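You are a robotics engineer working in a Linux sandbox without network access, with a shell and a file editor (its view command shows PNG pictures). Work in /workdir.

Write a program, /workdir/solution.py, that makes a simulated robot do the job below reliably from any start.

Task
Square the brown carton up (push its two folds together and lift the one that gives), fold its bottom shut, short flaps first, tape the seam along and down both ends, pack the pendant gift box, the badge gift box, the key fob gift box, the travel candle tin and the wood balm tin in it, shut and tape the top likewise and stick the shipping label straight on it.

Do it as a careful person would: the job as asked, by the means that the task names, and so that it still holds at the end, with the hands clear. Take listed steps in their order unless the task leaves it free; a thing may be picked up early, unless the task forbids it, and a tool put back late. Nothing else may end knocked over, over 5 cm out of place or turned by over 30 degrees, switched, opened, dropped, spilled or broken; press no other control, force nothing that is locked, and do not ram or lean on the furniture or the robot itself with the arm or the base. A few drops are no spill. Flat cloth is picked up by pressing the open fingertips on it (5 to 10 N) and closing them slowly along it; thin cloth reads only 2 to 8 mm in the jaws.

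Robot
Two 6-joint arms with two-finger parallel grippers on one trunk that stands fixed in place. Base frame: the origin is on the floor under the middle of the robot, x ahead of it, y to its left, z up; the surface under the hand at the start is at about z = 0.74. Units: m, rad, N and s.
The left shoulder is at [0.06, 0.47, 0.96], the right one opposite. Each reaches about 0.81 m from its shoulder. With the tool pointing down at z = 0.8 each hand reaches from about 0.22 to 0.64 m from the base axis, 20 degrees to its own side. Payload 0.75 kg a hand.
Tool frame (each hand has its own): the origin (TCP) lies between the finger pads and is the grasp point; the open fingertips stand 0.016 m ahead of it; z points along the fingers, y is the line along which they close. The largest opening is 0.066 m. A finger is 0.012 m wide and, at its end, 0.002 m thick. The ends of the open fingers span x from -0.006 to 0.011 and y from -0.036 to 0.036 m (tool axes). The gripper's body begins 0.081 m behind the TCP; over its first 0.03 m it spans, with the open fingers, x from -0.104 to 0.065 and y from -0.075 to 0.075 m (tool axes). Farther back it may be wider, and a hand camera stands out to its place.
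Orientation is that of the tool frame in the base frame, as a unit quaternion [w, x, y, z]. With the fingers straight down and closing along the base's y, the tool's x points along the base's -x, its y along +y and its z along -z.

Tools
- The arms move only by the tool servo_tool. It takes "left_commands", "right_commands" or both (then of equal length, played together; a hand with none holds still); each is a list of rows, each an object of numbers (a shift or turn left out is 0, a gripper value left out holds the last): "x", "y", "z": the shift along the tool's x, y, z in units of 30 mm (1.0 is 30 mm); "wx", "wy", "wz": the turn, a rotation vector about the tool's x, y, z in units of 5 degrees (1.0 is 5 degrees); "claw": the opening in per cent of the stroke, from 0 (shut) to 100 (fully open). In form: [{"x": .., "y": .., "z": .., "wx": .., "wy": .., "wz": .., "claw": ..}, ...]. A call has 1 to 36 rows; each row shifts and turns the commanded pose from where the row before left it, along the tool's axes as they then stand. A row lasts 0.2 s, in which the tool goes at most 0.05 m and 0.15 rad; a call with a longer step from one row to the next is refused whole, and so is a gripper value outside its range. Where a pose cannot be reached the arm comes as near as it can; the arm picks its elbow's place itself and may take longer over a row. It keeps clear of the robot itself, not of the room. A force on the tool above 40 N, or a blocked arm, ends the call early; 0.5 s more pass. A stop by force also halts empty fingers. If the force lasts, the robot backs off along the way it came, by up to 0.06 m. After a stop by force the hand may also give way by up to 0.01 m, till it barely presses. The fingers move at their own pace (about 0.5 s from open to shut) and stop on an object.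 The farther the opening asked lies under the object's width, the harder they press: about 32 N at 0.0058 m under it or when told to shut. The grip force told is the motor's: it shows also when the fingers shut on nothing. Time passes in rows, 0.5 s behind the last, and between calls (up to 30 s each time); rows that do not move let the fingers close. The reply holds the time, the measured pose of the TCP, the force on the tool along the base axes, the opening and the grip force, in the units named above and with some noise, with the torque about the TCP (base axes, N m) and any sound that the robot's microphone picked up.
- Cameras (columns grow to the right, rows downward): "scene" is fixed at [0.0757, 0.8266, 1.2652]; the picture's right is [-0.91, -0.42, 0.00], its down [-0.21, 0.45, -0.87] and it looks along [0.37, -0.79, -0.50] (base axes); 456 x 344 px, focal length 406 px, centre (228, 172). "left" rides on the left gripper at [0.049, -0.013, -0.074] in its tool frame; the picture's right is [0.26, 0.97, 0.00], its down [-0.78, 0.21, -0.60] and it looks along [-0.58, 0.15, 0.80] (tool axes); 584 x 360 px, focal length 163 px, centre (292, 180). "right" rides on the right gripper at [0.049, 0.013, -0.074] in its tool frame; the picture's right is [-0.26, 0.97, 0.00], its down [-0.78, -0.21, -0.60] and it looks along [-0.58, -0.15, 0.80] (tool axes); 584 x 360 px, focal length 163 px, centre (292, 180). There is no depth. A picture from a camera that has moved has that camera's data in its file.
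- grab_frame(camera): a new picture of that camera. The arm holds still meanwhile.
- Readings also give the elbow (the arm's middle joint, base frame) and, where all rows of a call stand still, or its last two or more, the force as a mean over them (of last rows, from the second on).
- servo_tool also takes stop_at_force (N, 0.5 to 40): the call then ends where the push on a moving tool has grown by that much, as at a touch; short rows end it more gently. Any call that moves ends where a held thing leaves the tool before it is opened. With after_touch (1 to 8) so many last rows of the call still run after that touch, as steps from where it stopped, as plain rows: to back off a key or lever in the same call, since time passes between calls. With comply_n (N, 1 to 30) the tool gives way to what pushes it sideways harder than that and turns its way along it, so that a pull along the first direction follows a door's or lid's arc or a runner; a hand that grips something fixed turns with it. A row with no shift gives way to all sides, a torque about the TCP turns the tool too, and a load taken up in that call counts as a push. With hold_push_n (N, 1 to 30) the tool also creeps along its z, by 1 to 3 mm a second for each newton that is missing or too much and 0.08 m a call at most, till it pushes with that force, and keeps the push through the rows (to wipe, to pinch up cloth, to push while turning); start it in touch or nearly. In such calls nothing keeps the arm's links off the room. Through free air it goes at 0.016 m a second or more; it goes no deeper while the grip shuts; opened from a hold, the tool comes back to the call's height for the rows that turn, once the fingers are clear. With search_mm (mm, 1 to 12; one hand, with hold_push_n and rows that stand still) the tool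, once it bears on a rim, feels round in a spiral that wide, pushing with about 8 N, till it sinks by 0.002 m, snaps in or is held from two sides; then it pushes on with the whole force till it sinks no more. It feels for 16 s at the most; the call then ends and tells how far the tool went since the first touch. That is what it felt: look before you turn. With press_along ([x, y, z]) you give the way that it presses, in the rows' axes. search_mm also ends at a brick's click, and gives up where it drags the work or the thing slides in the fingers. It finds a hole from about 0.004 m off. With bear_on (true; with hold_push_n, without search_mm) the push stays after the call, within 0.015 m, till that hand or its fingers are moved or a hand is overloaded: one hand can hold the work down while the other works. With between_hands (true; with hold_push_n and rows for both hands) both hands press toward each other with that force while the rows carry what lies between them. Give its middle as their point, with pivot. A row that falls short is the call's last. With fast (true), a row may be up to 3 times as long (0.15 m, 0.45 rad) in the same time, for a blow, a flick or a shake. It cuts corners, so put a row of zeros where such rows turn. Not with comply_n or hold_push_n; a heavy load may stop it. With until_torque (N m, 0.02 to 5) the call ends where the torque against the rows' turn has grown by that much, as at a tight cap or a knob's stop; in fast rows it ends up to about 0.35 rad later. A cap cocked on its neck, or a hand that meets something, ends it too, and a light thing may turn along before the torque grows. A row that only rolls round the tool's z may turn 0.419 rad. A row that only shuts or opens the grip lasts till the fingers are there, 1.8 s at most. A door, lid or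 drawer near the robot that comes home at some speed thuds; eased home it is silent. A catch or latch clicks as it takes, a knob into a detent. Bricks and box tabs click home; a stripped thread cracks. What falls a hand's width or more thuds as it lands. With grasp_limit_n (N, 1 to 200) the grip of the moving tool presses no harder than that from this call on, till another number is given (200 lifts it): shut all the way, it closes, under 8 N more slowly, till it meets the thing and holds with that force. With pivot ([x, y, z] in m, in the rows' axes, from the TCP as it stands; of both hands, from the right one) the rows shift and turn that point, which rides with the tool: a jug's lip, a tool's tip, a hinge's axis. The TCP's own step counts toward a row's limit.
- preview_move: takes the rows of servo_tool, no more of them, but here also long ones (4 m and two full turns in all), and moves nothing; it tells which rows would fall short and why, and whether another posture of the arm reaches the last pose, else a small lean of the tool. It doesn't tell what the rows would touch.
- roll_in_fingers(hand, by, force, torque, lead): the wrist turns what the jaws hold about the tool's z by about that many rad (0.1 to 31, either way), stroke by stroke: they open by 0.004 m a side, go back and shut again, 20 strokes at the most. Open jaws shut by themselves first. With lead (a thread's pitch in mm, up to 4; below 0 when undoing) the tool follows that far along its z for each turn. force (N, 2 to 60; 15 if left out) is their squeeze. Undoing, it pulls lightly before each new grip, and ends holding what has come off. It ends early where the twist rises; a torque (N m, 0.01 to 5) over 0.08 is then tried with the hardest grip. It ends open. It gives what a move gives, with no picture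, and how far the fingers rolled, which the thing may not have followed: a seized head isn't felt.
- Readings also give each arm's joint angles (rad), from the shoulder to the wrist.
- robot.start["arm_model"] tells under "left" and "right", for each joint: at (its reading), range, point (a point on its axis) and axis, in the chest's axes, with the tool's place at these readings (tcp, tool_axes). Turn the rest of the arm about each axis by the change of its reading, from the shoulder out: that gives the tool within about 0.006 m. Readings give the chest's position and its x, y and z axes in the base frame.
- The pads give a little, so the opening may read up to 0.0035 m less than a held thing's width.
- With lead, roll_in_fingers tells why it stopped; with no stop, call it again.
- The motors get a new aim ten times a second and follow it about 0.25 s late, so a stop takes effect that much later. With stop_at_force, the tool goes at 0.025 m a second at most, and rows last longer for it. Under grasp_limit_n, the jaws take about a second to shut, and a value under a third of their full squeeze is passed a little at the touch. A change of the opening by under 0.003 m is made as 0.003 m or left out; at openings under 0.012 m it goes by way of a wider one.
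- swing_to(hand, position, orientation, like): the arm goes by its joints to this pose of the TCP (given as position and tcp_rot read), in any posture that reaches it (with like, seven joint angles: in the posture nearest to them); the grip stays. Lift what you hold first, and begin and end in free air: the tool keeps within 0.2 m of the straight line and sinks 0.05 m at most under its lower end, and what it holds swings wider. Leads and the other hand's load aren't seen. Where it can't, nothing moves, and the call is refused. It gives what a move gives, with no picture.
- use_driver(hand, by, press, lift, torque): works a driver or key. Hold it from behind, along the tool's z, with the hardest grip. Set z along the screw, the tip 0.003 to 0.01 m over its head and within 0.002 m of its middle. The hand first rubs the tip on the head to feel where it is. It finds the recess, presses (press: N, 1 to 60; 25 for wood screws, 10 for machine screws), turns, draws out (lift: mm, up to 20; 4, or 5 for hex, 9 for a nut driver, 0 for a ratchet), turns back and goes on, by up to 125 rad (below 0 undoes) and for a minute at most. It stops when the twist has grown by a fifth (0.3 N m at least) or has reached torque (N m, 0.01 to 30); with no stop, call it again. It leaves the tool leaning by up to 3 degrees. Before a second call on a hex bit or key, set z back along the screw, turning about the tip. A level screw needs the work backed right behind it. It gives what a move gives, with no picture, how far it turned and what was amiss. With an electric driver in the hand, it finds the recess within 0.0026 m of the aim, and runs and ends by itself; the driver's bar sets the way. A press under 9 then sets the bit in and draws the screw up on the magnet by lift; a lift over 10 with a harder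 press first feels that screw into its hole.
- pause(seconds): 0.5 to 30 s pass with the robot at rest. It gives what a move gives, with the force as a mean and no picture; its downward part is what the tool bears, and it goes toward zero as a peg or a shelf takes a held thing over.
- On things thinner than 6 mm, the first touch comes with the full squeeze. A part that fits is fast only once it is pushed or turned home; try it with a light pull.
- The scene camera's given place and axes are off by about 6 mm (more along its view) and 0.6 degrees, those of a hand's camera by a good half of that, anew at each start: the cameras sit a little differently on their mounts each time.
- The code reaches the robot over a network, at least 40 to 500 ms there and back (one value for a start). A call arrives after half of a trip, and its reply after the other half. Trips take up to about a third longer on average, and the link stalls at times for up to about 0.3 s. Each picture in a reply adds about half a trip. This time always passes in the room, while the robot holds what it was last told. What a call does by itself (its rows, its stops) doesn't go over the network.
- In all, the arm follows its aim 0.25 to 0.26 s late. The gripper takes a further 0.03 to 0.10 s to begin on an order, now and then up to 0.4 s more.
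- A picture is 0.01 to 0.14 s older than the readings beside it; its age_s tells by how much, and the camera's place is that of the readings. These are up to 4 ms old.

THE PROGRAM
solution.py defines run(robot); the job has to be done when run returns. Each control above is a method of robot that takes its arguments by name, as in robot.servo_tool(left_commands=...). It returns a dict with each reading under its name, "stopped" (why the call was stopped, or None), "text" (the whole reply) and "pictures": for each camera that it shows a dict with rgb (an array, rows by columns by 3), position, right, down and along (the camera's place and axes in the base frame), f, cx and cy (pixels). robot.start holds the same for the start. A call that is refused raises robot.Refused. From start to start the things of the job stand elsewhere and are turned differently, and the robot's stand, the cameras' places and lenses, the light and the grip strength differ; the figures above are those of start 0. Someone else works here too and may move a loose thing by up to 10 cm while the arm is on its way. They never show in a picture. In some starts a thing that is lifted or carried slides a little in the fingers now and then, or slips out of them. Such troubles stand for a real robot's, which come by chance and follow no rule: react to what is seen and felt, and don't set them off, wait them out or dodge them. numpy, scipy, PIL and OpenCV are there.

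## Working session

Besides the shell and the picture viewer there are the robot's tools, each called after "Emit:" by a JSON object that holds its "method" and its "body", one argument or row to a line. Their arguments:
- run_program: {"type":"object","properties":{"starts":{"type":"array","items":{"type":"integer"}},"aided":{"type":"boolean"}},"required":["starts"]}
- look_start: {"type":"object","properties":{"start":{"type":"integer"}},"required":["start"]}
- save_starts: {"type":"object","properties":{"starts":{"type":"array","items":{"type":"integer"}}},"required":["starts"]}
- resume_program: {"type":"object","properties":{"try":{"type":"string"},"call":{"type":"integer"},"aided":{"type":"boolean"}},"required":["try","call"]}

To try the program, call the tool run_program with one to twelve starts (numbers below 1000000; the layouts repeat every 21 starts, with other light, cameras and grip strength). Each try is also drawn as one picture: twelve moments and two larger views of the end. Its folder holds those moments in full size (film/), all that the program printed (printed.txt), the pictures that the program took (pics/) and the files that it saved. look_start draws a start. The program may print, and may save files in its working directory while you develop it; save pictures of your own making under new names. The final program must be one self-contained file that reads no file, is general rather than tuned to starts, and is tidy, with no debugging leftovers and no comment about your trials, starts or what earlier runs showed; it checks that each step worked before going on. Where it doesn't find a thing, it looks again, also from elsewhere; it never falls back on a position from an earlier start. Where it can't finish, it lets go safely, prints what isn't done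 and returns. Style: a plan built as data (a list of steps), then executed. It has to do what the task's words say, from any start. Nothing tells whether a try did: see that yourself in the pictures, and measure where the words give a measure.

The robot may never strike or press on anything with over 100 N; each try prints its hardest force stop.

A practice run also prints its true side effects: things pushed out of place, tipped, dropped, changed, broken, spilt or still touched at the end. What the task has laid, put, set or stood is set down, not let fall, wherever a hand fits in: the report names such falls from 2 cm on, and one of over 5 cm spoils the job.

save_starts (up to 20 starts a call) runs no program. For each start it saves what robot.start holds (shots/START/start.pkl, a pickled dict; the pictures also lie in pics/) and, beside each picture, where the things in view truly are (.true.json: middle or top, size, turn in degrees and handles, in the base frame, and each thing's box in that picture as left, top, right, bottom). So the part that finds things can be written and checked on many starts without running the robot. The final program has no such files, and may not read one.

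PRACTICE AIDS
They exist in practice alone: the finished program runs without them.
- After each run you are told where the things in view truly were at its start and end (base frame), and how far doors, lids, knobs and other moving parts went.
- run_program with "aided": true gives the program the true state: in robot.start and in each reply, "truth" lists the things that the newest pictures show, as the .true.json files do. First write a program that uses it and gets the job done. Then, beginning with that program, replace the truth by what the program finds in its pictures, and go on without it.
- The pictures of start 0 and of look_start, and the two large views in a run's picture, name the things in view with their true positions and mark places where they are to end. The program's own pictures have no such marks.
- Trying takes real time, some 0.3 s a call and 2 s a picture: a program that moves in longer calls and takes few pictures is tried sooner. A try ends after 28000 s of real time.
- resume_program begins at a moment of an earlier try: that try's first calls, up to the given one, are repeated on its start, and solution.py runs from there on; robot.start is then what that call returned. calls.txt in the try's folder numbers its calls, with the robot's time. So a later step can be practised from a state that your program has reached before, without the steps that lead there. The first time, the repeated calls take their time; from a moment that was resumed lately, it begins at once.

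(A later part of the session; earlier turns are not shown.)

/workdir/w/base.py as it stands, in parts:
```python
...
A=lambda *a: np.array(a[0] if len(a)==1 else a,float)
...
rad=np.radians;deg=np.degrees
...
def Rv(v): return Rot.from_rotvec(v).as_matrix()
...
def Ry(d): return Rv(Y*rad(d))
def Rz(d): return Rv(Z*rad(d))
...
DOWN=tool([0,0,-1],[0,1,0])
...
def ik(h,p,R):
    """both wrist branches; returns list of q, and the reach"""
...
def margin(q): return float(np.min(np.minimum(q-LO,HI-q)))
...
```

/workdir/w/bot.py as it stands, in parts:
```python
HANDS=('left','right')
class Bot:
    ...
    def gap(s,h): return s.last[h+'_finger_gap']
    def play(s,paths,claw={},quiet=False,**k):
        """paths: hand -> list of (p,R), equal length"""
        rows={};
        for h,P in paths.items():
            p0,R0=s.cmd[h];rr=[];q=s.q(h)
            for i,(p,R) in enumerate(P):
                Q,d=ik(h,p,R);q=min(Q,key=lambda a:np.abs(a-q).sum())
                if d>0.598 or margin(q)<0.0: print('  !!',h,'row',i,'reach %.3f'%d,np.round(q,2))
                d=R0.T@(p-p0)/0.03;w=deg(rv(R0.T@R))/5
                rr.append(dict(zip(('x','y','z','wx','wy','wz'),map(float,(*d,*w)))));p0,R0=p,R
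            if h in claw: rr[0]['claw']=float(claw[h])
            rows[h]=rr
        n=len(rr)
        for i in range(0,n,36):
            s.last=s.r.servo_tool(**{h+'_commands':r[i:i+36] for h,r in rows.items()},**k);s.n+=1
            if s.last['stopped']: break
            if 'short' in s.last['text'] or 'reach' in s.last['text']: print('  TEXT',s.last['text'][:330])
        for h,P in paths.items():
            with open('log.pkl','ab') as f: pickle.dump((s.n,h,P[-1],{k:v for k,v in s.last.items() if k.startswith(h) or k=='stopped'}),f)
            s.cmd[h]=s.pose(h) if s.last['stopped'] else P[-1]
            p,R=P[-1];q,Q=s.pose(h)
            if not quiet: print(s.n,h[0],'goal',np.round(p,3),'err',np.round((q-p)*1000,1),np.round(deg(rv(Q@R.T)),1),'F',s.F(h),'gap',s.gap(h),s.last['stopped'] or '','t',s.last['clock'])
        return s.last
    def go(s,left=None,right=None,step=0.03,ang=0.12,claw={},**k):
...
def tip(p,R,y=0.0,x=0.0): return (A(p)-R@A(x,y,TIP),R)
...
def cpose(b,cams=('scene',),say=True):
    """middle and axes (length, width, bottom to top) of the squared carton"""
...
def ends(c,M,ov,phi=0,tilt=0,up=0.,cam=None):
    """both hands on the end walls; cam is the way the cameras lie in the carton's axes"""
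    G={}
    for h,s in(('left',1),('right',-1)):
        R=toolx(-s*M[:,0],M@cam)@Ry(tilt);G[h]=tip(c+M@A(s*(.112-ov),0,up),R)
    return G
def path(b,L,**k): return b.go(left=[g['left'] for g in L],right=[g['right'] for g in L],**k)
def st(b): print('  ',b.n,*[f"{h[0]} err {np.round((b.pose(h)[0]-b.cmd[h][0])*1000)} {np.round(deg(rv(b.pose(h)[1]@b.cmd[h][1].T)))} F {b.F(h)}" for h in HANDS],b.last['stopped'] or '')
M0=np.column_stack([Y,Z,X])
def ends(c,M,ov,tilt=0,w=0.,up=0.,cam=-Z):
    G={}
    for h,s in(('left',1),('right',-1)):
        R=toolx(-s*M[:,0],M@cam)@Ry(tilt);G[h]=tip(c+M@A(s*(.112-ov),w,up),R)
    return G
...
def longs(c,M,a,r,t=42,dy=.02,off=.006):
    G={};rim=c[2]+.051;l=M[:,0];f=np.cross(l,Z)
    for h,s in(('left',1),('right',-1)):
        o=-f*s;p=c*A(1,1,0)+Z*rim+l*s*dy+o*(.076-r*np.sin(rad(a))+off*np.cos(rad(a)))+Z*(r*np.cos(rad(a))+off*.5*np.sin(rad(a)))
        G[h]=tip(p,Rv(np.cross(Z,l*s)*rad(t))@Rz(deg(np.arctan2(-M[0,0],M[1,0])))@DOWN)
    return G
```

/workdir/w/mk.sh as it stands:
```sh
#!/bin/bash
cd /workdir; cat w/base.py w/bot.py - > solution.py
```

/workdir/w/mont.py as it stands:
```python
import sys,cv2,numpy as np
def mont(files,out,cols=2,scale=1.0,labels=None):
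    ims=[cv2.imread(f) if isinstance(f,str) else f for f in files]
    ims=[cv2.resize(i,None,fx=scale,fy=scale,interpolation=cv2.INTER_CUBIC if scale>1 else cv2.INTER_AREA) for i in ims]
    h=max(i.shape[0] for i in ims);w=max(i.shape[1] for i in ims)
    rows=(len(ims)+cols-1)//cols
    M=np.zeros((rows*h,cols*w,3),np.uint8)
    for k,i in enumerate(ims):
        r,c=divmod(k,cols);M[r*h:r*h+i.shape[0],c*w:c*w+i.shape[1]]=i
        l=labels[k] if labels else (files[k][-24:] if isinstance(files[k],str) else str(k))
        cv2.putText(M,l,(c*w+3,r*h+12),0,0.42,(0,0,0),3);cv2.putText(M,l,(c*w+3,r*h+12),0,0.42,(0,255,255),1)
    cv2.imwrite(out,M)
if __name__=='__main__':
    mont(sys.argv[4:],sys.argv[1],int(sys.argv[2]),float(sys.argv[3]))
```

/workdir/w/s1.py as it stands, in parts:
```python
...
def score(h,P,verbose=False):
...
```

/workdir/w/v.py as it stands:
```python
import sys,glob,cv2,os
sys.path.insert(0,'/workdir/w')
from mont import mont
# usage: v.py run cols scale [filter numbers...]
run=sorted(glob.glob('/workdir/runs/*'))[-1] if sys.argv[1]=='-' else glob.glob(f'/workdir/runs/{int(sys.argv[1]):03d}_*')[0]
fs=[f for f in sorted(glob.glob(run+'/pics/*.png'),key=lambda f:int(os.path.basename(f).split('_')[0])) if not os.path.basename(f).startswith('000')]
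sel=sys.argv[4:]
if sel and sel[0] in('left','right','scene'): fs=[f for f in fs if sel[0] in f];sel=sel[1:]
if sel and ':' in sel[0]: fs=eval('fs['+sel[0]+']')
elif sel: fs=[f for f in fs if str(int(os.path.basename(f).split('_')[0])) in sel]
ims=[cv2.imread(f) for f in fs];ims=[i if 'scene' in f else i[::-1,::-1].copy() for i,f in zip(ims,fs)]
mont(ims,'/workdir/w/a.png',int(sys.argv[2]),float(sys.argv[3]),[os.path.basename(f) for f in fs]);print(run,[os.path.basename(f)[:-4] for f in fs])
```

```bash
cd /workdir; head -22 runs/030_start14/printed.txt | cut -c1-260; python3 w/v.py - 2 1.6 scene :4
```

```text
   >> 1 c [0.416 0.006 0.866] l [-0.01  1.    0.  ] h [-0.  0. -1.] wall 88.7 lb 72.8 rb 71.8
   2 l err [2. 2. 5.] [ 0. -1. -0.] F [ 5.2 -4.1  0.1] r err [-2. -4. 11.] [-0. -1. -0.] F [-8.4 -4.1 -2.2] 
   4 l err [ 2.  4. 14.] [-1. -1. -0.] F [-1.9  3.1  0.1] r err [ 2. -2. 18.] [ 1. -1.  0.] F [1.2 1.5 2.3] 
clock: 91.3
left_position: [0.3198, 0.0403, 0.9932]
left_tcp_rot: [0.012, -0.002, 0.903, -0.43]
left_wrist_force: [-1.9, 3.1, 0.1]
left_ft_torque: [-0.01, 0.14, -0.08]
left_finger_gap: 0.0
left_grip_f
   5 l err [-23. -13.  31.] [-2. -1. -2.] F [-20.3  14.7  14.1] r err [ 54. -43.  24.] [ 2. -2. -8.] F [21.9 -0.1  9.8] 
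   >> 6 c [ 0.427 -0.021  0.866] l [ 0.25  0.97 -0.  ] h [ 0. -0. -1.] wall 89.9 bb 9.2 fb 9.2 lb 72.8 rb 72.2
   7 l err [0. 0. 0.] [0. 0. 0.] F [ 0.6 -0.4 -0.7] r err [0. 0. 0.] [0. 0. 0.] F [0.1 0.7 2.6] stopped in row 6 (right hand): the arm was blocked (hand on something outside); the commanded pose is now the measured one
   >> 8 c [ 0.436 -0.026  0.866] l [ 0.33  0.94 -0.  ] h [-0.  0. -1.] wall 90.3 fb 7.5 bb 7.3 lb 72.8 rb 72.1
   9 l err [0. 0. 0.] [0. 0. 0.] F [ 0.9 -0.7  1.8] r err [0. 0. 0.] [0. 0. 0.] F [ 3.4 -1.2 -0.5] stopped in row 13 (right hand): the arm was blocked (hand on something outside); the commanded pose is now the measured one
   >> 10 c [ 0.438 -0.029  0.866] l [ 0.37  0.93 -0.  ] h [-0.  0. -1.] wall 90.3 fb 7.3 bb 6.7 lb 72.8 rb 71.9
   11 l err [0. 0. 0.] [0. 0. 0.] F [-0.3  2.5  1.2] r err [0. 0. 0.] [0. 0. 0.] F [ 2.3 -0.6  2.2] stopped in row 13 (right hand): the arm was blocked (hand on something outside); the commanded pose is now the measured one
   >> 12 c [ 0.435 -0.027  0.867] l [0.41 0.91 0.  ] h [-0.  0. -1.] wall 90.5 fb 6.6 bb 7 lb 72.8 rb 71.8 ft 1.1
  !! right row 2 reach 0.614 [0.55 0.97 0.2  0.54 1.6  0.66]
  !! right row 3 reach 0.639 [0.57 0.96 0.2  0.45 1.67 0.67]
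  !! right row 4 reach 0.663 [0.58 0.96 0.2  0.36 1.73 0.68]
  !! right row 5 reach 0.687 [0.6  0.96 0.2  0.27 1.79 0.68]
/workdir/runs/030_start14 ['066_scene', '072_scene', '074_scene', '076_scene']
```

View /workdir/w/a.png

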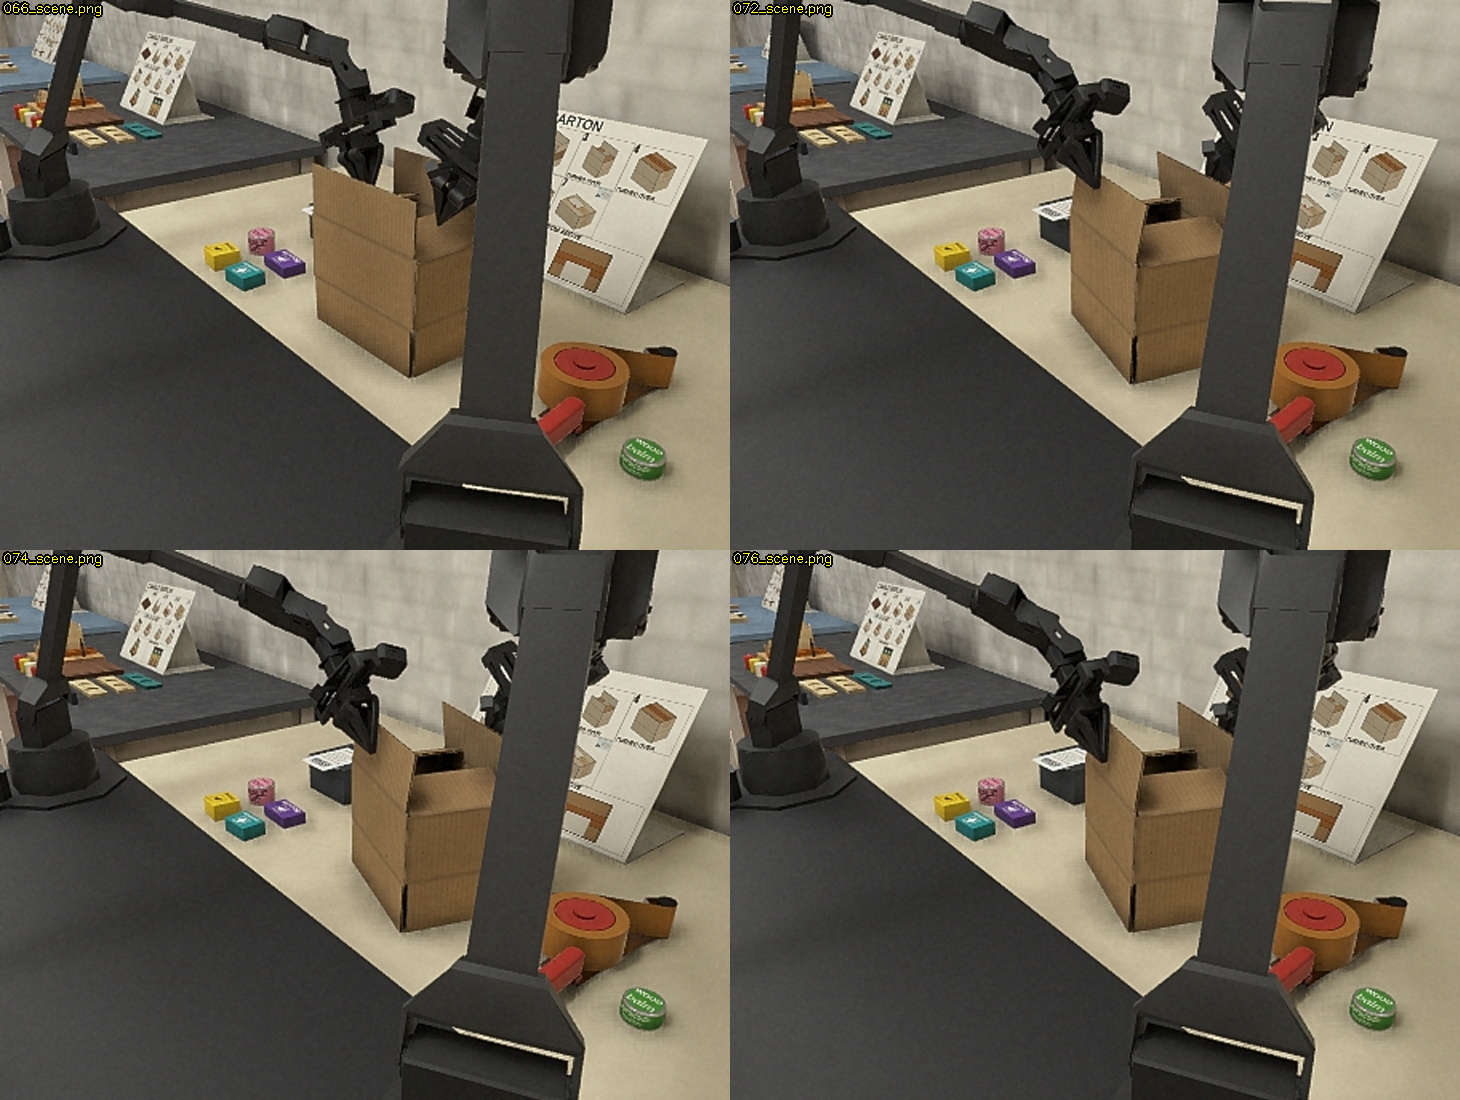

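```bash
cd /workdir; python3 - <<'E'
s=open('w/bot.py').read()
s=s.replace("""            if 'short' in s.last['text'] or 'reach' in s.last['text']: print('  TEXT',s.last['text'][:330])
""","""            for l in s.last['text'].splitlines():
                if 'short' in l or 'reach' in l or 'meet' in l: print('  TEXT',l)
""")
s+='''
def crease(c,M,d,z,t=8):
    """tip middle d inside the end wall, z above the rim"""
    G={};rim=c[2]+.047
    for h,s in(('left',1),('right',-1)):
        l=M[:,0]*s;p=c*A(1,1,0)+Z*(rim+z)+l*(.11-d)
        G[h]=tip(p,Rv(np.cross(Z,l)*rad(t))@Rz(deg(np.arctan2(-M[0,0],M[1,0])))@DOWN)
    return G
'''
open('w/bot.py','w').write(s)
E
w/mk.sh <<'E'
def run(robot):
    b=Bot(robot);c,M=cpose(b)
    C=lambda *a,**k: crease(c,M,*a,**k);cl=lambda v:{'left':v,'right':v}
    b.go(**C(.016,.04),claw=cl(85),quiet=True);st(b)
    b.go(**C(.016,-.033),quiet=True,step=.01);st(b);cpose(b)
    b.go(**C(.010,-.033),claw=cl(45),quiet=True);st(b);cpose(b)
    b.go(**C(.005,-.033,t=4),claw=cl(28),quiet=True);st(b);print(b.gap('left'),b.last['left_grip_force']);cpose(b)
    b.go(**C(.004,-.033,t=2),claw=cl(18),quiet=True);st(b);print(b.gap('left'),b.last['left_grip_force']);cpose(b)
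    b.go(**C(.016,-.03),claw=cl(85),quiet=True)
    b.go(**C(.016,.05),quiet=True,step=.015);st(b);cpose(b)
E
```

```text
(no output)
```

Emit:
{"method": "resume_program", "body": {
  "try": "028_start14",
  "call": 47,
  "aided": true
}}

```text
start 14: the program ran to its end; ended at 102 s after 13 calls; force stops 0; side effects: none; picture: runs/031_start14/film.png
truly, at the start (base frame, m): brown carton middle [0.425, 0.105, 0.742], turned -90.0 degrees; pendant gift box middle [0.31, 0.295, 0.753], turned -86.0 degrees; brown carton inside top [0.38, 0.105, 0.818], turned -90.0 degrees; badge gift box middle [0.315, 0.39, 0.756], turned -96.0 degrees; key fob gift box middle [0.395, 0.3, 0.751], turned -93.0 degrees; travel candle tin middle [0.405, 0.4, 0.759], turned -90.0 degrees; wood balm tin middle [0.435, -0.39, 0.752], turned -90.0 degrees; shipping label middle [0.54, 0.34, 0.815], turned -90.0 degrees; brown carton back bottom flap middle [0.336, -0.045, 0.751], turned to 0.0 degrees (shut 90.0, open 0.0); brown carton right bottom flap middle [0.34, -0.08, 0.744], turned to -0.0 degrees (shut 90.0, open 0.0); brown carton front bottom flap middle [0.336, 0.105, 0.742], turned to 0.0 degrees (shut 90.0, open 0.0); brown carton back wall middle [0.425, -0.045, 0.751], turned to 178.0 degrees (shut 90.0, open 0.0); brown carton left bottom flap middle [0.34, 0.14, 0.748], turned to 0.0 degrees (shut 90.0, open 0.0); brown carton left wall middle [0.425, 0.14, 0.748], turned to 2.0 degrees (shut 90.0, open 0.0); brown carton back top flap middle [0.514, -0.045, 0.751], turned to 0.0 degrees (shut 90.0, open 0.0); label feeder middle [0.566, 0.34, 0.777], turned -90.0 degrees
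truly, at the end (base frame, m): brown carton middle [0.335, 0.008, 0.866], turned -88.0 degrees; pendant gift box middle [0.31, 0.295, 0.753], turned -86.0 degrees; brown carton inside top [0.412, 0.01, 0.911], turned -88.0 degrees; badge gift box middle [0.315, 0.39, 0.756], turned -96.0 degrees; key fob gift box middle [0.395, 0.301, 0.751], turned -92.0 degrees; travel candle tin middle [0.405, 0.4, 0.759], turned -90.0 degrees; wood balm tin middle [0.435, -0.39, 0.752], turned -90.0 degrees; shipping label middle [0.54, 0.34, 0.815], turned -90.0 degrees; brown carton right bottom flap middle [0.415, -0.065, 0.917], turned to 85.1 degrees (shut 90.0, open 0.0); brown carton left bottom flap middle [0.409, 0.082, 0.915], turned to 86.8 degrees (shut 90.0, open 0.0); brown carton right wall middle [0.415, -0.103, 0.866], turned to 88.4 degrees (shut 90.0, open 0.0); brown carton left wall middle [0.409, 0.12, 0.866], turned to 88.4 degrees (shut 90.0, open 0.0); brown carton back bottom flap middle [0.489, 0.008, 0.955], turned to 0.1 degrees (shut 90.0, open 0.0); brown carton front bottom flap middle [0.336, 0.008, 0.955], turned to 0.5 degrees (shut 90.0, open 0.0); brown carton back wall middle [0.489, 0.008, 0.866], turned to 91.6 degrees (shut 90.0, open 0.0); brown carton right top flap middle [0.415, -0.103, 0.782], turned to -0.0 degrees (shut 90.0, open 0.0)
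truly, parts that move: brown carton back bottom flap turns from 90 (shut) to 0 (open) degrees: 0 at the start, 0 to 0.1 on the way, 0.1 at the end; brown carton right bottom flap turns from 90 (shut) to 0 (open) degrees: -0 at the start, -0 to 152.4 on the way, 85.1 at the end; brown carton front bottom flap turns from 90 (shut) to 0 (open) degrees: 0 at the start, 0 to 0.5 on the way, 0.5 at the end; brown carton back wall turns from 90 (shut) to 0 (open) degrees: 178 at the start, 90.8 to 178 on the way, 91.6 at the end; brown carton left bottom flap turns from 90 (shut) to 0 (open) degrees: 0 at the start, 0 to 157.3 on the way, 86.8 at the end; brown carton left wall turns from 90 (shut) to 0 (open) degrees: 2 at the start, 2 to 89.2 on the way, 88.4 at the end; brown carton back top flap turns from 90 (shut) to 0 (open) degrees: 0 at the start, 0 to 0 on the way, 0 at the end; brown carton right wall turns from 90 (shut) to 0 (open) degrees: 88.7 at the start, 88.4 to 89.2 on the way, 88.4 at the end
   >> 1 c [0.416 0.006 0.866] l [-0.01  1.    0.  ] h [-0.  0. -1.] wall 88.7 lb 72.8 rb 71.8
   2 l err [ 1.  4. 13.] [-1. -1.  0.] F [-7.1  7.  -2.3] r err [-1. -2. 11.] [ 1. -1.  0.] F [-7.  -6.7 -3.4] 
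   3 l err [ 4. -1. 21.] [-1. -2.  0.] F [ 1.3 -0.8  5. ] r err [ 3.  0. 19.] [ 1. -2. -0.] F [1.4 0.9 4.2] 
   >> 4 c [0.417 0.005 0.866] l [-0.01  1.   -0.  ] h [ 0. -0. -1.] wall 88.7 rb 104.1 lb 103.4
   5 l err [ 6. -0. 13.] [-1. -2.  1.] F [ 7.1 -5.7  4.2] r err [ 6. -1. 14.] [ 1. -1. -1.] F [3.6 4.3 4.8] 
   >> 6 c [0.419 0.006 0.866] l [-0.02  1.    0.  ] h [-0.  0. -1.] wall 88.6 rb 125.5 lb 126.5
   7 l err [-0. -0. 13.] [-1. -1.  0.] F [-5.5  3.4 -1. ] r err [ 0.  0. 12.] [ 1. -1. -0.] F [-4.8 -3.2 -1.4] 
0.0204 5.7
   >> 8 c [0.414 0.01  0.867] l [-0.02  1.    0.  ] h [-0.  0. -1.] wall 89.2 lb 140.1 rb 151.6
   9 l err [ 2.  3. 13.] [-1. -1.  0.] F [-5.4  6.5 -1.8] r err [ 2. -2. 14.] [ 1. -1. -0.] F [-6.3 -5.7  0.6] 
0.0119 7.7
   >> 10 c [0.414 0.008 0.867] l [-0.02  1.    0.01] h [-0.    0.01 -1.  ] wall 88.7 lb 154.7 rb 152.4
   12 l err [-0.  1. -2.] [ 0.  0. -0.] F [ 1.4  0.3 -3.9] r err [-1. -1. -3.] [-0.  0.  0.] F [ 0.1 -0.4 -3.8] 
   >> 13 c [0.412 0.008 0.866] l [-0.02  1.   -0.  ] h [ 0. -0. -1.] wall 88.4 rb 85.1 lb 86.8
```

```bash
cd /workdir; tail -2 runs/031_start14/calls.txt; w/mk.sh <<'E'
def run(robot):
    b=Bot(robot);c,M=cpose(b)
    S=lambda *a,**k: longs(c-Z*.012,M,*a,**k)
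    b.go(**S(0,.11,t=55,dy=.05),quiet=True);st(b)
    b.go(**S(-10,.11,t=55),quiet=True);b.go(**S(-17,.06,t=50),quiet=True);st(b)
    path(b,[S(a,.06) for a in range(-10,41,10)],quiet=True,step=.01);st(b);cpose(b)
    path(b,[S(a,.055) for a in range(50,91,10)],quiet=True,step=.01);st(b);cpose(b)
    path(b,[S(a,.055) for a in range(95,106,5)],quiet=True,step=.01);st(b);cpose(b)
    path(b,[S(a,.06,dy=.03) for a in range(90,0,-10)],quiet=True,step=.01);st(b);cpose(b)
E
```

```text
59 101.3 s servo_tool
60 101.8 s grab_frame
```

Emit:
{"method": "resume_program", "body": {
  "try": "031_start14",
  "call": 59,
  "aided": true
}}

```text
start 14: the program ran to its end; ended at 122 s after 12 calls; force stops 0; side effects: none; picture: runs/032_start14/film.png
truly, at the start (base frame, m): brown carton middle [0.425, 0.105, 0.742], turned -90.0 degrees; pendant gift box middle [0.31, 0.295, 0.753], turned -86.0 degrees; brown carton inside top [0.38, 0.105, 0.818], turned -90.0 degrees; badge gift box middle [0.315, 0.39, 0.756], turned -96.0 degrees; key fob gift box middle [0.395, 0.3, 0.751], turned -93.0 degrees; travel candle tin middle [0.405, 0.4, 0.759], turned -90.0 degrees; wood balm tin middle [0.435, -0.39, 0.752], turned -90.0 degrees; shipping label middle [0.54, 0.34, 0.815], turned -90.0 degrees; brown carton back bottom flap middle [0.336, -0.045, 0.751], turned to 0.0 degrees (shut 90.0, open 0.0); brown carton right bottom flap middle [0.34, -0.08, 0.744], turned to -0.0 degrees (shut 90.0, open 0.0); brown carton front bottom flap middle [0.336, 0.105, 0.742], turned to 0.0 degrees (shut 90.0, open 0.0); brown carton back wall middle [0.425, -0.045, 0.751], turned to 178.0 degrees (shut 90.0, open 0.0); brown carton left bottom flap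 middle [0.34, 0.14, 0.748], turned to 0.0 degrees (shut 90.0, open 0.0); brown carton left wall middle [0.425, 0.14, 0.748], turned to 2.0 degrees (shut 90.0, open 0.0); brown carton back top flap middle [0.514, -0.045, 0.751], turned to 0.0 degrees (shut 90.0, open 0.0); label feeder middle [0.566, 0.34, 0.777], turned -90.0 degrees
truly, at the end (base frame, m): brown carton middle [0.393, 0.036, 0.866], turned -124.0 degrees; pendant gift box middle [0.31, 0.295, 0.753], turned -86.0 degrees; brown carton inside top [0.457, -0.007, 0.911], turned -124.0 degrees; badge gift box middle [0.315, 0.39, 0.756], turned -96.0 degrees; key fob gift box middle [0.395, 0.301, 0.751], turned -92.0 degrees; travel candle tin middle [0.405, 0.4, 0.759], turned -90.0 degrees; wood balm tin middle [0.435, -0.39, 0.752], turned -90.0 degrees; shipping label middle [0.54, 0.34, 0.815], turned -90.0 degrees; brown carton back bottom flap middle [0.499, -0.028, 0.941], turned to 50.8 degrees (shut 90.0, open 0.0); brown carton front bottom flap middle [0.398, 0.033, 0.955], turned to 9.1 degrees (shut 90.0, open 0.0); brown carton right bottom flap middle [0.416, -0.064, 0.915], turned to 87.5 degrees (shut 90.0, open 0.0); brown carton left bottom flap middle [0.501, 0.056, 0.914], turned to 88.7 degrees (shut 90.0, open 0.0); brown carton back wall middle [0.524, -0.044, 0.866], turned to 87.6 degrees (shut 90.0, open 0.0); brown carton right wall middle [0.396, -0.097, 0.866], turned to 92.4 degrees (shut 90.0, open 0.0); brown carton left wall middle [0.521, 0.089, 0.866], turned to 92.4 degrees (shut 90.0, open 0.0); brown carton front top flap middle [0.393, 0.036, 0.778], turned to 0.3 degrees (shut 90.0, open 0.0)
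truly, parts that move: brown carton back bottom flap turns from 90 (shut) to 0 (open) degrees: 0 at the start, -1.3 to 90.3 on the way, 50.8 at the end; brown carton right bottom flap turns from 90 (shut) to 0 (open) degrees: -0 at the start, -0 to 152.4 on the way, 87.5 at the end; brown carton front bottom flap turns from 90 (shut) to 0 (open) degrees: 0 at the start, 0 to 23.2 on the way, 9.1 at the end; brown carton back wall turns from 90 (shut) to 0 (open) degrees: 178 at the start, 87.6 to 178 on the way, 87.6 at the end; brown carton left bottom flap turns from 90 (shut) to 0 (open) degrees: 0 at the start, 0 to 157.3 on the way, 88.7 at the end; brown carton left wall turns from 90 (shut) to 0 (open) degrees: 2 at the start, 2 to 92.4 on the way, 92.4 at the end; brown carton back top flap turns from 90 (shut) to 0 (open) degrees: 0 at the start, -0.7 to 1.1 on the way, -0.7 at the end; brown carton right wall turns from 90 (shut) to 0 (open) degrees: 88.7 at the start, 87.4 to 92.4 on the way, 92.4 at the end
   >> 1 c [0.412 0.008 0.866] l [-0.02  1.   -0.  ] h [ 0. -0. -1.] wall 88.4 rb 85.1 lb 86.8
   2 l err [2. 0. 7.] [-0. -1. -0.] F [ 5.2 -4.3  0. ] r err [-1. -3. 17.] [ 1. -1. -0.] F [-4.5 -2.6 -0.5] 
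   4 l err [ 7.  0. 43.] [-4. -4.  0.] F [-4.5  8.4 18.8] r err [ 6. -4. 41.] [ 3. -2. -1.] F [ 4.4  2.4 15.3] 
   5 l err [-13.  -5.  20.] [-1.  0.  0.] F [-11.7   8.1   4.2] r err [ 29. -20.  19.] [ 1. -3. -2.] F [15.2  3.7  5.7] 
   >> 6 c [0.42  0.005 0.866] l [0.35 0.94 0.  ] h [ 0.  0. -1.] wall 91.7 fb 12 bb 9.6 rb 85.1 lb 86.7
   7 l err [-18. -15.  30.] [-2. -1. -2.] F [-9.6  6.  11.8] r err [ 45. -29.  38.] [ 3. -5. -4.] F [11.9 -1.1 11.3] 
   >> 8 c [ 0.445 -0.005  0.866] l [ 0.45  0.89 -0.  ] h [-0.01  0.   -1.  ] wall 91.9 fb 22.4 bb 90.3 rb 90 lb 90 ft -5
   9 l err [-11. -18.  43.] [-3. -3. -2.] F [-4.5  1.9 19.6] r err [ 33. -18.  45.] [ 3. -4. -3.] F [  4.8 -10.   18.7] 
   >> 10 c [ 0.451 -0.008  0.865] l [ 0.45  0.89 -0.  ] h [-0.01  0.   -1.  ] wall 91.9 fb 20.9 bb 90.3 rb 90 lb 90 ft -10.2
   11 l err [ 4. -1.  7.] [-0. -1.  0.] F [ 7.  -4.7 -0.6] r err [-2. -0. 17.] [ 1. -1.  0.] F [-9.2 -6.7 -1.9] 
   >> 12 c [ 0.458 -0.004  0.866] l [ 0.54  0.84 -0.  ] h [-0. -0. -1.] wall 92.4 bb 50.8 fb 9.1 rb 87.5 lb 88.7
```

```bash
cd /workdir; python3 w/v.py 4 2 1.5 right; cat w/s1.py | head -40; cat w/rect.py
```

```text
/workdir/runs/004_start4 ['002_right', '004_right', '007_right', '009_right']
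exec(open('/workdir/w/base.py').read())
ROLLER=A(.230,-.041,0)
KEY=np.array([(-.125,-.04,3),(-.125,.012,3),(0,.012,25),(.125,.012,42),(.125,-.045,42),(.125,-.045,22)])
FINE=np.vstack([np.linspace(a,b,4,endpoint=False) for a,b in zip(KEY,KEY[1:])]+[KEY[-1:]])
def path(c,psi,beta,side,top,ug=.045):
    d=Rz(psi)@X;out=[]
    for s,z,t in FINE:
        u=-Z*np.cos(rad(t))-d*np.sin(rad(t));v=-d*np.cos(rad(t))+Z*np.sin(rad(t));G=np.column_stack([u,v,np.cross(u,v)])
        p=A(c[0],c[1],z+top)+d*s+G@(A(ug,0,0)-ROLLER)
        zt=G@A(np.cos(rad(beta)),0,-np.sin(rad(beta)));xt=side*G@A(np.sin(rad(beta)),0,np.cos(rad(beta)))
        out.append((p,toolx(zt,xt)))
    return out
def score(h,P,verbose=False):
    best=(-9,'');Q=[ik(h,p,R) for p,R in P];r=max(a[1] for a in Q)
    for br in(0,1):
        q=np.unwrap(np.array([a[0][br] for a in Q]),axis=0)
        for j in(3,5):
            q[:,j]-=2*np.pi*np.round((q[:,j].max()+q[:,j].min())/4/np.pi)
        M=np.minimum(q-LO,HI-q).min(0)
        sc=min([(M.min(),str(M.argmin()+1)),((0.598-r)*8,'r'),(np.abs(q[:,4]).min(),'s')])
        if verbose: print(br,sc,'\n',np.round(q[::4],2))
        best=max(best,sc)
    return best
if __name__=='__main__':
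  for beta,side,ug,PS in((60,-1,.045,range(105,211,15)),(60,1,.045,range(105,211,15)),(85,-1,.045,range(90,196,15)),(85,1,.045,range(90,196,15)),(30,1,.02,range(105,211,15))):
    print('beta',beta,'side',side,'  psi:',list(PS))
    for cx in(.38,.44):
      for cy in(.05,0,-.05,-.1):
        print(' c',cx,cy,'\t',' '.join('%5.2f%s'%min(score('right',path((cx,cy),psi,beta,side,top,ug)) for top in(.845,.921)) for psi in PS))
import cv2,json,numpy as np
def load(f):
    c=json.load(open(f+'.json'));c={k:np.array(v) if isinstance(v,list) else v for k,v in c.items()};c['bgr']=cv2.imread(f+'.png');return c
def proj(c,P):
    d=np.asarray(P)-c['position'];z=d@c['along'];return np.stack([c['cx']+c['f']*(d@c['right'])/z,c['cy']+c['f']*(d@c['down'])/z],-1)
def top(c,z,x0,x1,y0,y1,res=0.0005,grid=0.02):
    xs=np.arange(x1,x0,-res);ys=np.arange(y1,y0,-res);Yg,Xg=np.meshgrid(ys,xs)
    uv=proj(c,np.stack([Xg,Yg,np.full_like(Xg,z)],-1)).astype(np.float32)-0.5
    im=cv2.remap(c['bgr'],uv[...,0],uv[...,1],cv2.INTER_CUBIC)
    for x in np.arange(np.ceil(x0/grid)*grid,x1,grid):
        r=int((x1-x)/res);im[min(r,im.shape[0]-1),::4]=(255,0,0);cv2.putText(im,'%.2f'%x,(0,r),0,0.35,(0,0,255),1)
    for y in np.arange(np.ceil(y0/grid)*grid,y1,grid):
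        r=int((y1-y)/res);im[::4,min(r,im.shape[1]-1)]=(255,0,0);cv2.putText(im,'%.2f'%y,(r-20,10),0,0.3,(0,0,255),1)
    return im
```

View /workdir/w/a.png

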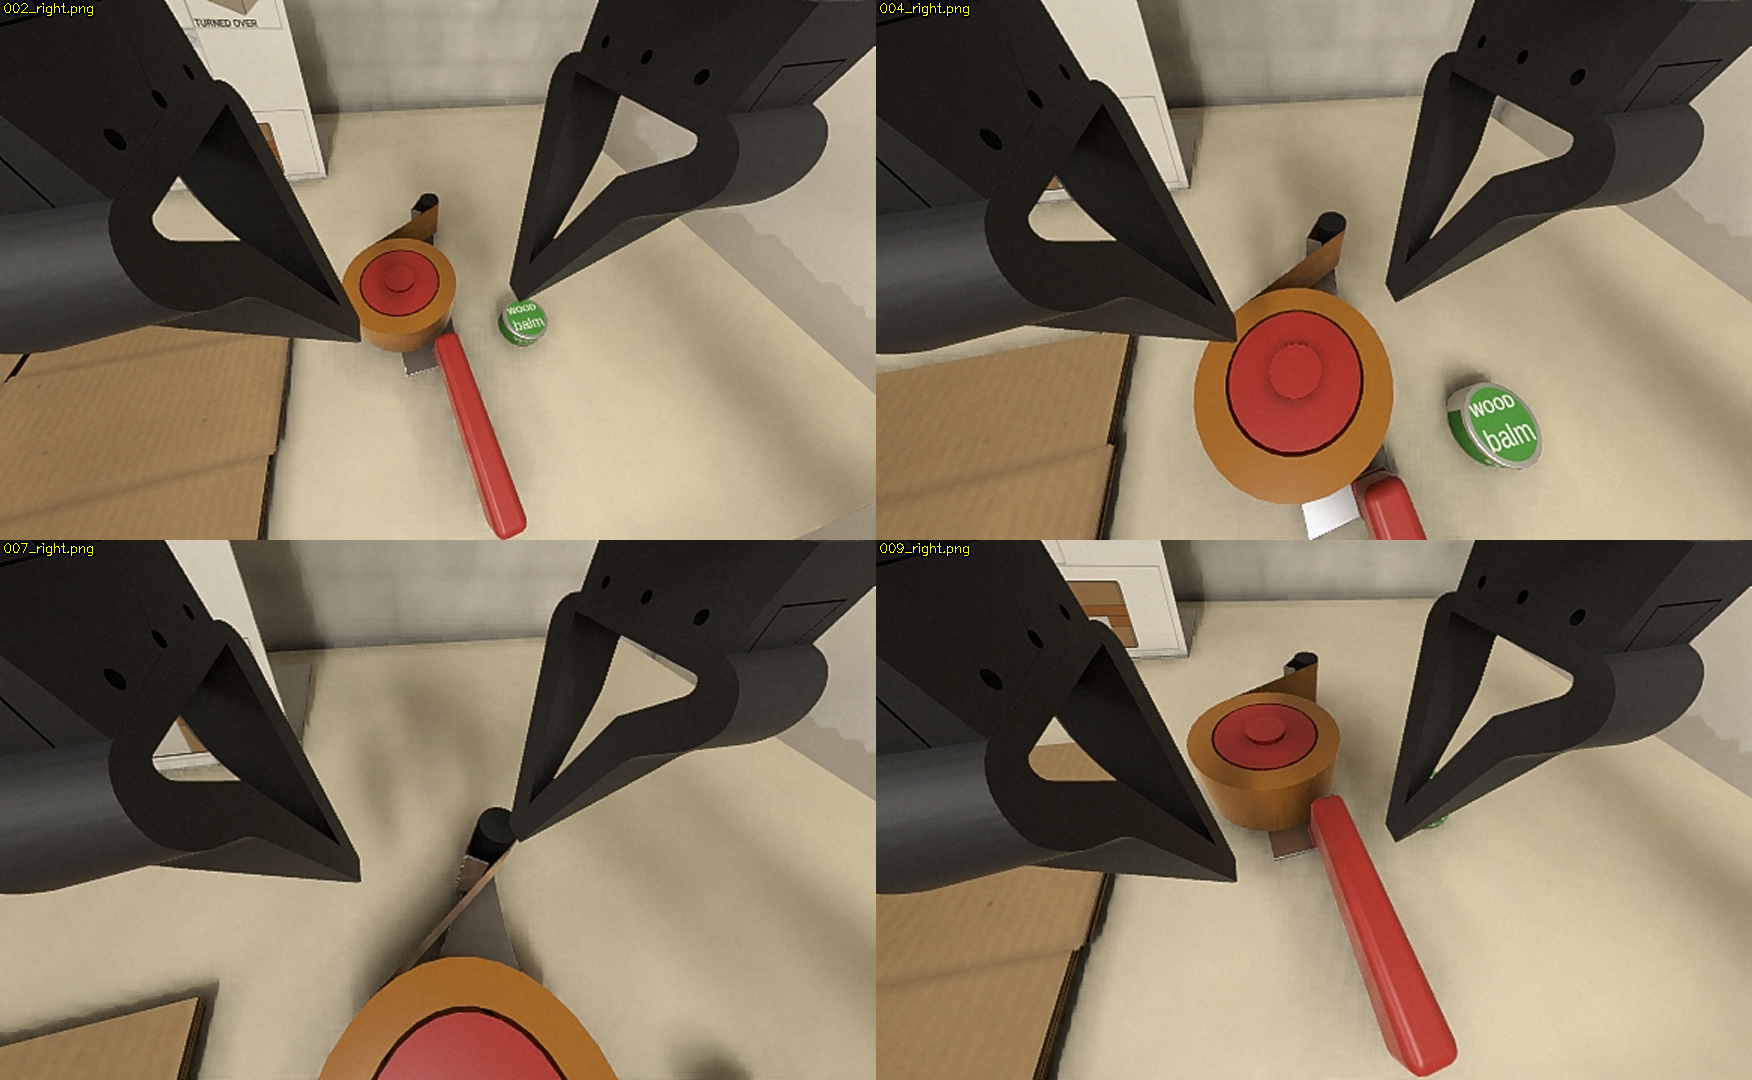

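```bash
cd /workdir; cat > w/s2.py <<'E'
exec(open('/workdir/w/s1.py').read().split("if __name__")[0]);exec(open('/workdir/w/bot.py').read())
KEY=np.array([(-.125,-.05,6),(-.125,.012,6),(0,.012,25),(.125,.012,42),(.125,-.05,42),(.125,-.05,25)])
FINE=np.vstack([np.linspace(a,b,4,endpoint=False) for a,b in zip(KEY,KEY[1:])]+[KEY[-1:]])
src=open('/workdir/w/s1.py').read();exec(src[src.index('def path'):src.index('def score')].replace('def path','def tp'))
PS=range(90,181,15)
for beta in(70,90):
  print('beta',beta,'  psi:',list(PS))
  for cx in(.39,.42,.45):
    for cy in(0,-.04,-.08):
        print(' c',cx,cy,'\t',' '.join('%5.2f%s'%min(score('right',tp((cx,cy),psi,beta,1,top)) for top in(.845,.921)) for psi in PS))
print('grasp yaw 0 15 30 45 60')
for cx,cy in((.40,0),(.40,-.04),(.42,-.04)):
  for tilt in(0,30):
    for cam,t in((Z,-tilt),(-Z,tilt)):
      o=[]
      for yaw in(0,15,30,45,60):
        G=ends(A(cx,cy,.875),Rz(yaw)@Ry(90)@M0,0,tilt=t,cam=-cam)
        o.append(' '.join('%5.2f'%min(margin(ik(h,*G[h])[0][0]),(.598-ik(h,*G[h])[1])*8) for h in HANDS))
      print(cx,cy,tilt,'cam up' if cam[2]>0 else 'cam dn',' | '.join(o))
E
python3 w/s2.py
```

```text
beta 70   psi: [90, 105, 120, 135, 150, 165, 180]
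 c 0.39 0 	 -1.39r -0.87r -0.29r  0.07s  0.11s  0.05s  0.04r
 c 0.39 -0.04 	 -1.08r -0.57r  0.01r  0.11s  0.08s  0.08s  0.14s
 c 0.39 -0.08 	 -0.78r -0.26r  0.14s  0.11s  0.09s  0.05s  0.14s
 c 0.42 0 	 -1.43r -0.90r -0.31r  0.10s  0.11s  0.04s -0.16r
 c 0.42 -0.04 	 -1.13r -0.60r -0.01r  0.12s  0.10s  0.04s -0.02r
 c 0.42 -0.08 	 -0.83r -0.30r  0.09s  0.11s  0.04s  0.08s  0.10r
 c 0.45 0 	 -1.49r -0.95r -0.34r  0.05s  0.11s  0.03s -0.35r
 c 0.45 -0.04 	 -1.19r -0.64r -0.04r  0.12s  0.07s  0.09s -0.22r
 c 0.45 -0.08 	 -0.90r -0.34r  0.05s  0.10s  0.07s  0.09s -0.11r
beta 90   psi: [90, 105, 120, 135, 150, 165, 180]
 c 0.39 0 	 -0.93r -0.41r  0.16r  0.44s  0.45s  0.53s  0.22r
 c 0.39 -0.04 	 -0.62r -0.10r  0.382  0.47s  0.49s  0.56s  0.36r
 c 0.39 -0.08 	 -0.31r  0.21r  0.492  0.49s  0.52s  0.59s  0.452
 c 0.42 0 	 -0.98r -0.44r  0.14r  0.42s  0.44s  0.462  0.01r
 c 0.42 -0.04 	 -0.67r -0.14r  0.372  0.45s  0.48s  0.512  0.15r
 c 0.42 -0.08 	 -0.37r  0.17r  0.482  0.48s  0.52s  0.552  0.27r
 c 0.45 0 	 -1.03r -0.49r  0.10r  0.39s  0.42s  0.31r -0.19r
 c 0.45 -0.04 	 -0.73r -0.18r  0.352  0.43s  0.47s  0.432 -0.06r
 c 0.45 -0.08 	 -0.43r  0.12r  0.472  0.46s  0.52s  0.472  0.05r
grasp yaw 0 15 30 45 60
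0.4 0 0 cam up  0.51  0.51 |  0.59  0.36 |  0.15  0.14 |  0.27 -0.29 |  0.58 -0.82
0.4 0 0 cam dn  0.32  0.32 |  0.08  0.36 | -0.06  0.14 | -0.04 -0.29 |  0.13 -0.82
0.4 0 30 cam up  0.79  0.79 |  0.88  0.61 |  0.29  0.38 |  0.48 -0.11 |  0.90 -0.65
0.4 0 30 cam dn  0.79  0.79 |  0.56  0.61 |  0.14  0.38 |  0.25 -0.11 |  0.62 -0.65
0.4 -0.04 0 cam up  0.48  0.52 |  0.57  0.39 |  0.05  0.18 |  0.34 -0.29 |  0.53 -0.69
0.4 -0.04 0 cam dn  0.34  0.30 |  0.10  0.39 | -0.06  0.18 |  0.01 -0.29 |  0.22 -0.69
0.4 -0.04 30 cam up  0.74  0.82 |  0.87  0.65 |  0.16  0.43 |  0.64  0.03 |  0.81 -0.51
0.4 -0.04 30 cam dn  0.74  0.74 |  0.59  0.65 |  0.08  0.43 |  0.38  0.03 |  0.74 -0.51
0.42 -0.04 0 cam up  0.45  0.50 |  0.55  0.35 |  0.11  0.12 |  0.28 -0.28 |  0.53 -0.83
0.42 -0.04 0 cam dn  0.39  0.35 |  0.14  0.35 | -0.04  0.12 |  0.01 -0.28 |  0.21 -0.83
0.42 -0.04 30 cam up  0.70  0.78 |  0.83  0.60 |  0.27  0.36 |  0.56 -0.11 |  0.80 -0.66
0.42 -0.04 30 cam dn  0.70  0.78 |  0.65  0.60 |  0.15  0.36 |  0.34 -0.11 |  0.74 -0.66
```

```bash
cd /workdir; cat > w/s3.py <<'E'
exec(open('/workdir/w/s2.py').read().split("PS=range")[0])
PS=range(195,316,15)
for beta,side in((90,1),(90,-1),(60,1),(60,-1)):
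  print('beta',beta,side,'  psi:',list(PS))
  for cx in(.40,.46,.52):
    for cy in(.08,0,-.06):
        print(' c',cx,cy,'\t',' '.join('%5.2f%s'%min(score('right',tp((cx,cy),psi,beta,side,top)) for top in(.845,.921)) for psi in PS))
E
python3 w/s3.py
```

```text
beta 90 1   psi: [195, 210, 225, 240, 255, 270, 285, 300, 315]
 c 0.4 0.08 	 -0.68r -1.15r -1.57r -1.92r -2.20r -2.38r -2.48r -2.47r -2.37r
 c 0.4 0 	 -0.33r -0.78r -1.18r -1.50r -1.74r -1.90r -1.96r -1.93r -1.81r
 c 0.4 -0.06 	 -0.12r -0.54r -0.91r -1.21r -1.42r -1.55r -1.59r -1.54r -1.40r
 c 0.46 0.08 	 -1.06r -1.52r -1.93r -2.27r -2.52r -2.68r -2.75r -2.72r -2.59r
 c 0.46 0 	 -0.74r -1.18r -1.56r -1.86r -2.09r -2.22r -2.26r -2.20r -2.05r
 c 0.46 -0.06 	 -0.54r -0.96r -1.31r -1.59r -1.78r -1.89r -1.90r -1.82r -1.72r
 c 0.52 0.08 	 -1.46r -1.91r -2.31r -2.63r -2.86r -3.00r -3.04r -2.98r -2.83r
 c 0.52 0 	 -1.16r -1.59r -1.96r -2.24r -2.45r -2.56r -2.57r -2.48r -2.37r
 c 0.52 -0.06 	 -0.97r -1.38r -1.72r -1.98r -2.16r -2.24r -2.23r -2.12r -2.13r
beta 90 -1   psi: [195, 210, 225, 240, 255, 270, 285, 300, 315]
 c 0.4 0.08 	 -0.68r -1.15r -1.57r -1.92r -2.20r -2.38r -2.48r -2.47r -2.37r
 c 0.4 0 	 -0.33r -0.78r -1.18r -1.50r -1.74r -1.90r -1.96r -1.93r -1.81r
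 c 0.4 -0.06 	 -0.12r -0.54r -0.91r -1.21r -1.42r -1.55r -1.59r -1.54r -1.40r
 c 0.46 0.08 	 -1.06r -1.52r -1.93r -2.27r -2.52r -2.68r -2.75r -2.72r -2.59r
 c 0.46 0 	 -0.74r -1.18r -1.56r -1.86r -2.09r -2.22r -2.26r -2.20r -2.05r
 c 0.46 -0.06 	 -0.54r -0.96r -1.31r -1.59r -1.78r -1.89r -1.90r -1.82r -1.72r
 c 0.52 0.08 	 -1.46r -1.91r -2.31r -2.63r -2.86r -3.00r -3.04r -2.98r -2.83r
 c 0.52 0 	 -1.16r -1.59r -1.96r -2.24r -2.45r -2.56r -2.57r -2.48r -2.37r
 c 0.52 -0.06 	 -0.97r -1.38r -1.72r -1.98r -2.16r -2.24r -2.23r -2.12r -2.13r
beta 60 1   psi: [195, 210, 225, 240, 255, 270, 285, 300, 315]
 c 0.4 0.08 	 -0.92r -1.33r -1.69r -1.99r -2.22r -2.38r -2.45r -2.44r -2.34r
 c 0.4 0 	 -0.57r -0.96r -1.29r -1.57r -1.77r -1.90r -1.95r -1.91r -1.80r
 c 0.4 -0.06 	 -0.35r -0.71r -1.02r -1.28r -1.46r -1.56r -1.59r -1.53r -1.40r
 c 0.46 0.08 	 -1.28r -1.68r -2.03r -2.32r -2.53r -2.67r -2.71r -2.68r -2.55r
 c 0.46 0 	 -0.95r -1.33r -1.65r -1.91r -2.10r -2.21r -2.23r -2.17r -2.02r
 c 0.46 -0.06 	 -0.74r -1.10r -1.40r -1.64r -1.80r -1.88r -1.88r -1.80r -1.81r
 c 0.52 0.08 	 -1.65r -2.04r -2.38r -2.66r -2.86r -2.97r -3.00r -2.93r -2.79r
 c 0.52 0 	 -1.34r -1.71r -2.03r -2.28r -2.45r -2.53r -2.53r -2.44r -2.43r
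 c 0.52 -0.06 	 -1.15r -1.50r -1.79r -2.01r -2.16r -2.22r -2.20r -2.09r -2.23r
beta 60 -1   psi: [195, 210, 225, 240, 255, 270, 285, 300, 315]
 c 0.4 0.08 	 -0.92r -1.33r -1.69r -1.99r -2.22r -2.38r -2.45r -2.44r -2.34r
 c 0.4 0 	 -0.57r -0.96r -1.29r -1.57r -1.77r -1.90r -1.95r -1.91r -1.80r
 c 0.4 -0.06 	 -0.35r -0.71r -1.02r -1.28r -1.46r -1.56r -1.59r -1.53r -1.40r
 c 0.46 0.08 	 -1.28r -1.68r -2.03r -2.32r -2.53r -2.67r -2.71r -2.68r -2.55r
 c 0.46 0 	 -0.95r -1.33r -1.65r -1.91r -2.10r -2.21r -2.23r -2.17r -2.02r
 c 0.46 -0.06 	 -0.74r -1.10r -1.40r -1.64r -1.80r -1.88r -1.88r -1.80r -1.81r
 c 0.52 0.08 	 -1.65r -2.04r -2.38r -2.66r -2.86r -2.97r -3.00r -2.93r -2.79r
 c 0.52 0 	 -1.34r -1.71r -2.03r -2.28r -2.45r -2.53r -2.53r -2.44r -2.43r
 c 0.52 -0.06 	 -1.15r -1.50r -1.79r -2.01r -2.16r -2.22r -2.20r -2.09r -2.23r
```

```bash
cd /workdir; cat > w/s3.py <<'E'
exec(open('/workdir/w/s2.py').read().split("PS=range")[0])
for cx,cy in((.40,-.05),):
  for tilt in(30,40,50):
      for yaw in(0,20,30,35,40,45):
        G=ends(A(cx,cy,.885),Rz(yaw)@Ry(90)@M0,0,tilt=-tilt,cam=-Z)
        print(tilt,yaw,*[(np.round(ik(h,*G[h])[0][0],2),round(ik(h,*G[h])[1],3)) for h in HANDS])
E
python3 w/s3.py | sed 's/array//g;s/np.float64//g'
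```

```text
30 0 (([0.58, 0.47, 1.87, 1.52, 0.81, 0.98]), (0.407)) (([0.34, 0.37, 2.06, 1.44, 0.97, 0.85]), (0.362))
30 20 (([0.79, 0.31, 2.15, 2.26, 0.49, 0.59]), (0.339)) (([0.3 , 0.61, 1.59, 1.11, 1.3 , 0.99]), (0.465))
30 30 (([0.94, 0.28, 2.21, 2.9 , 0.4 , 0.17]), (0.325)) (([0.32, 0.76, 1.3 , 1.02, 1.49, 1.05]), (0.516))
30 35 (([ 1.02,  0.28,  2.21, -3.  ,  0.4 , -0.1 ]), (0.324)) (([0.33, 0.85, 1.13, 0.98, 1.59, 1.08]), (0.542))
30 40 (([ 1.1 ,  0.29,  2.2 , -2.65,  0.42, -0.34]), (0.328)) (([0.34, 0.96, 0.92, 0.96, 1.71, 1.12]), (0.566))
30 45 (([ 1.18,  0.31,  2.16, -2.34,  0.47, -0.54]), (0.336)) (([0.36, 1.09, 0.65, 0.96, 1.84, 1.2 ]), (0.591))
40 0 (([0.62, 0.43, 1.8 , 1.21, 0.73, 1.31]), (0.422)) (([0.4 , 0.31, 2.01, 1.2 , 0.86, 1.11]), (0.374))
40 20 (([0.81, 0.28, 2.06, 1.65, 0.31, 1.22]), (0.362)) (([0.35, 0.55, 1.58, 0.95, 1.22, 1.12]), (0.468))
40 30 (([0.95, 0.25, 2.11, 2.4 , 0.11, 0.67]), (0.35)) (([0.36, 0.7 , 1.31, 0.87, 1.41, 1.13]), (0.515))
40 35 (([ 1.02,  0.25,  2.11, -2.67,  0.1 , -0.43]), (0.35)) (([0.37, 0.78, 1.15, 0.84, 1.52, 1.14]), (0.539))
40 40 (([ 1.09,  0.26,  2.09, -1.98,  0.18, -1.02]), (0.353)) (([0.38, 0.88, 0.96, 0.82, 1.63, 1.16]), (0.562))
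40 45 (([ 1.15,  0.27,  2.07, -1.7 ,  0.28, -1.19]), (0.36)) (([0.4 , 1.  , 0.73, 0.81, 1.76, 1.19]), (0.585))
50 0 (([0.67, 0.43, 1.7 , 0.85, 0.73, 1.67]), (0.443)) (([0.46, 0.28, 1.94, 0.92, 0.81, 1.41]), (0.39))
50 20 (([0.84, 0.28, 1.93, 0.76, 0.35, 2.12]), (0.392)) (([0.41, 0.51, 1.55, 0.77, 1.16, 1.28]), (0.473))
50 30 (([0.95, 0.26, 1.98, 0.28, 0.22, 2.8 ]), (0.382)) (([0.41, 0.65, 1.3 , 0.71, 1.35, 1.24]), (0.516))
50 35 (([ 1.01,  0.26,  1.98, -0.16,  0.21, -2.94]), (0.382)) (([0.42, 0.73, 1.16, 0.69, 1.45, 1.22]), (0.537))
50 40 (([ 1.07,  0.26,  1.97, -0.52,  0.26, -2.48]), (0.384)) (([0.43, 0.81, 1.  , 0.67, 1.55, 1.21]), (0.558))
50 45 (([ 1.13,  0.28,  1.94, -0.72,  0.33, -2.18]), (0.39)) (([0.44, 0.92, 0.8 , 0.65, 1.67, 1.21]), (0.579))
```

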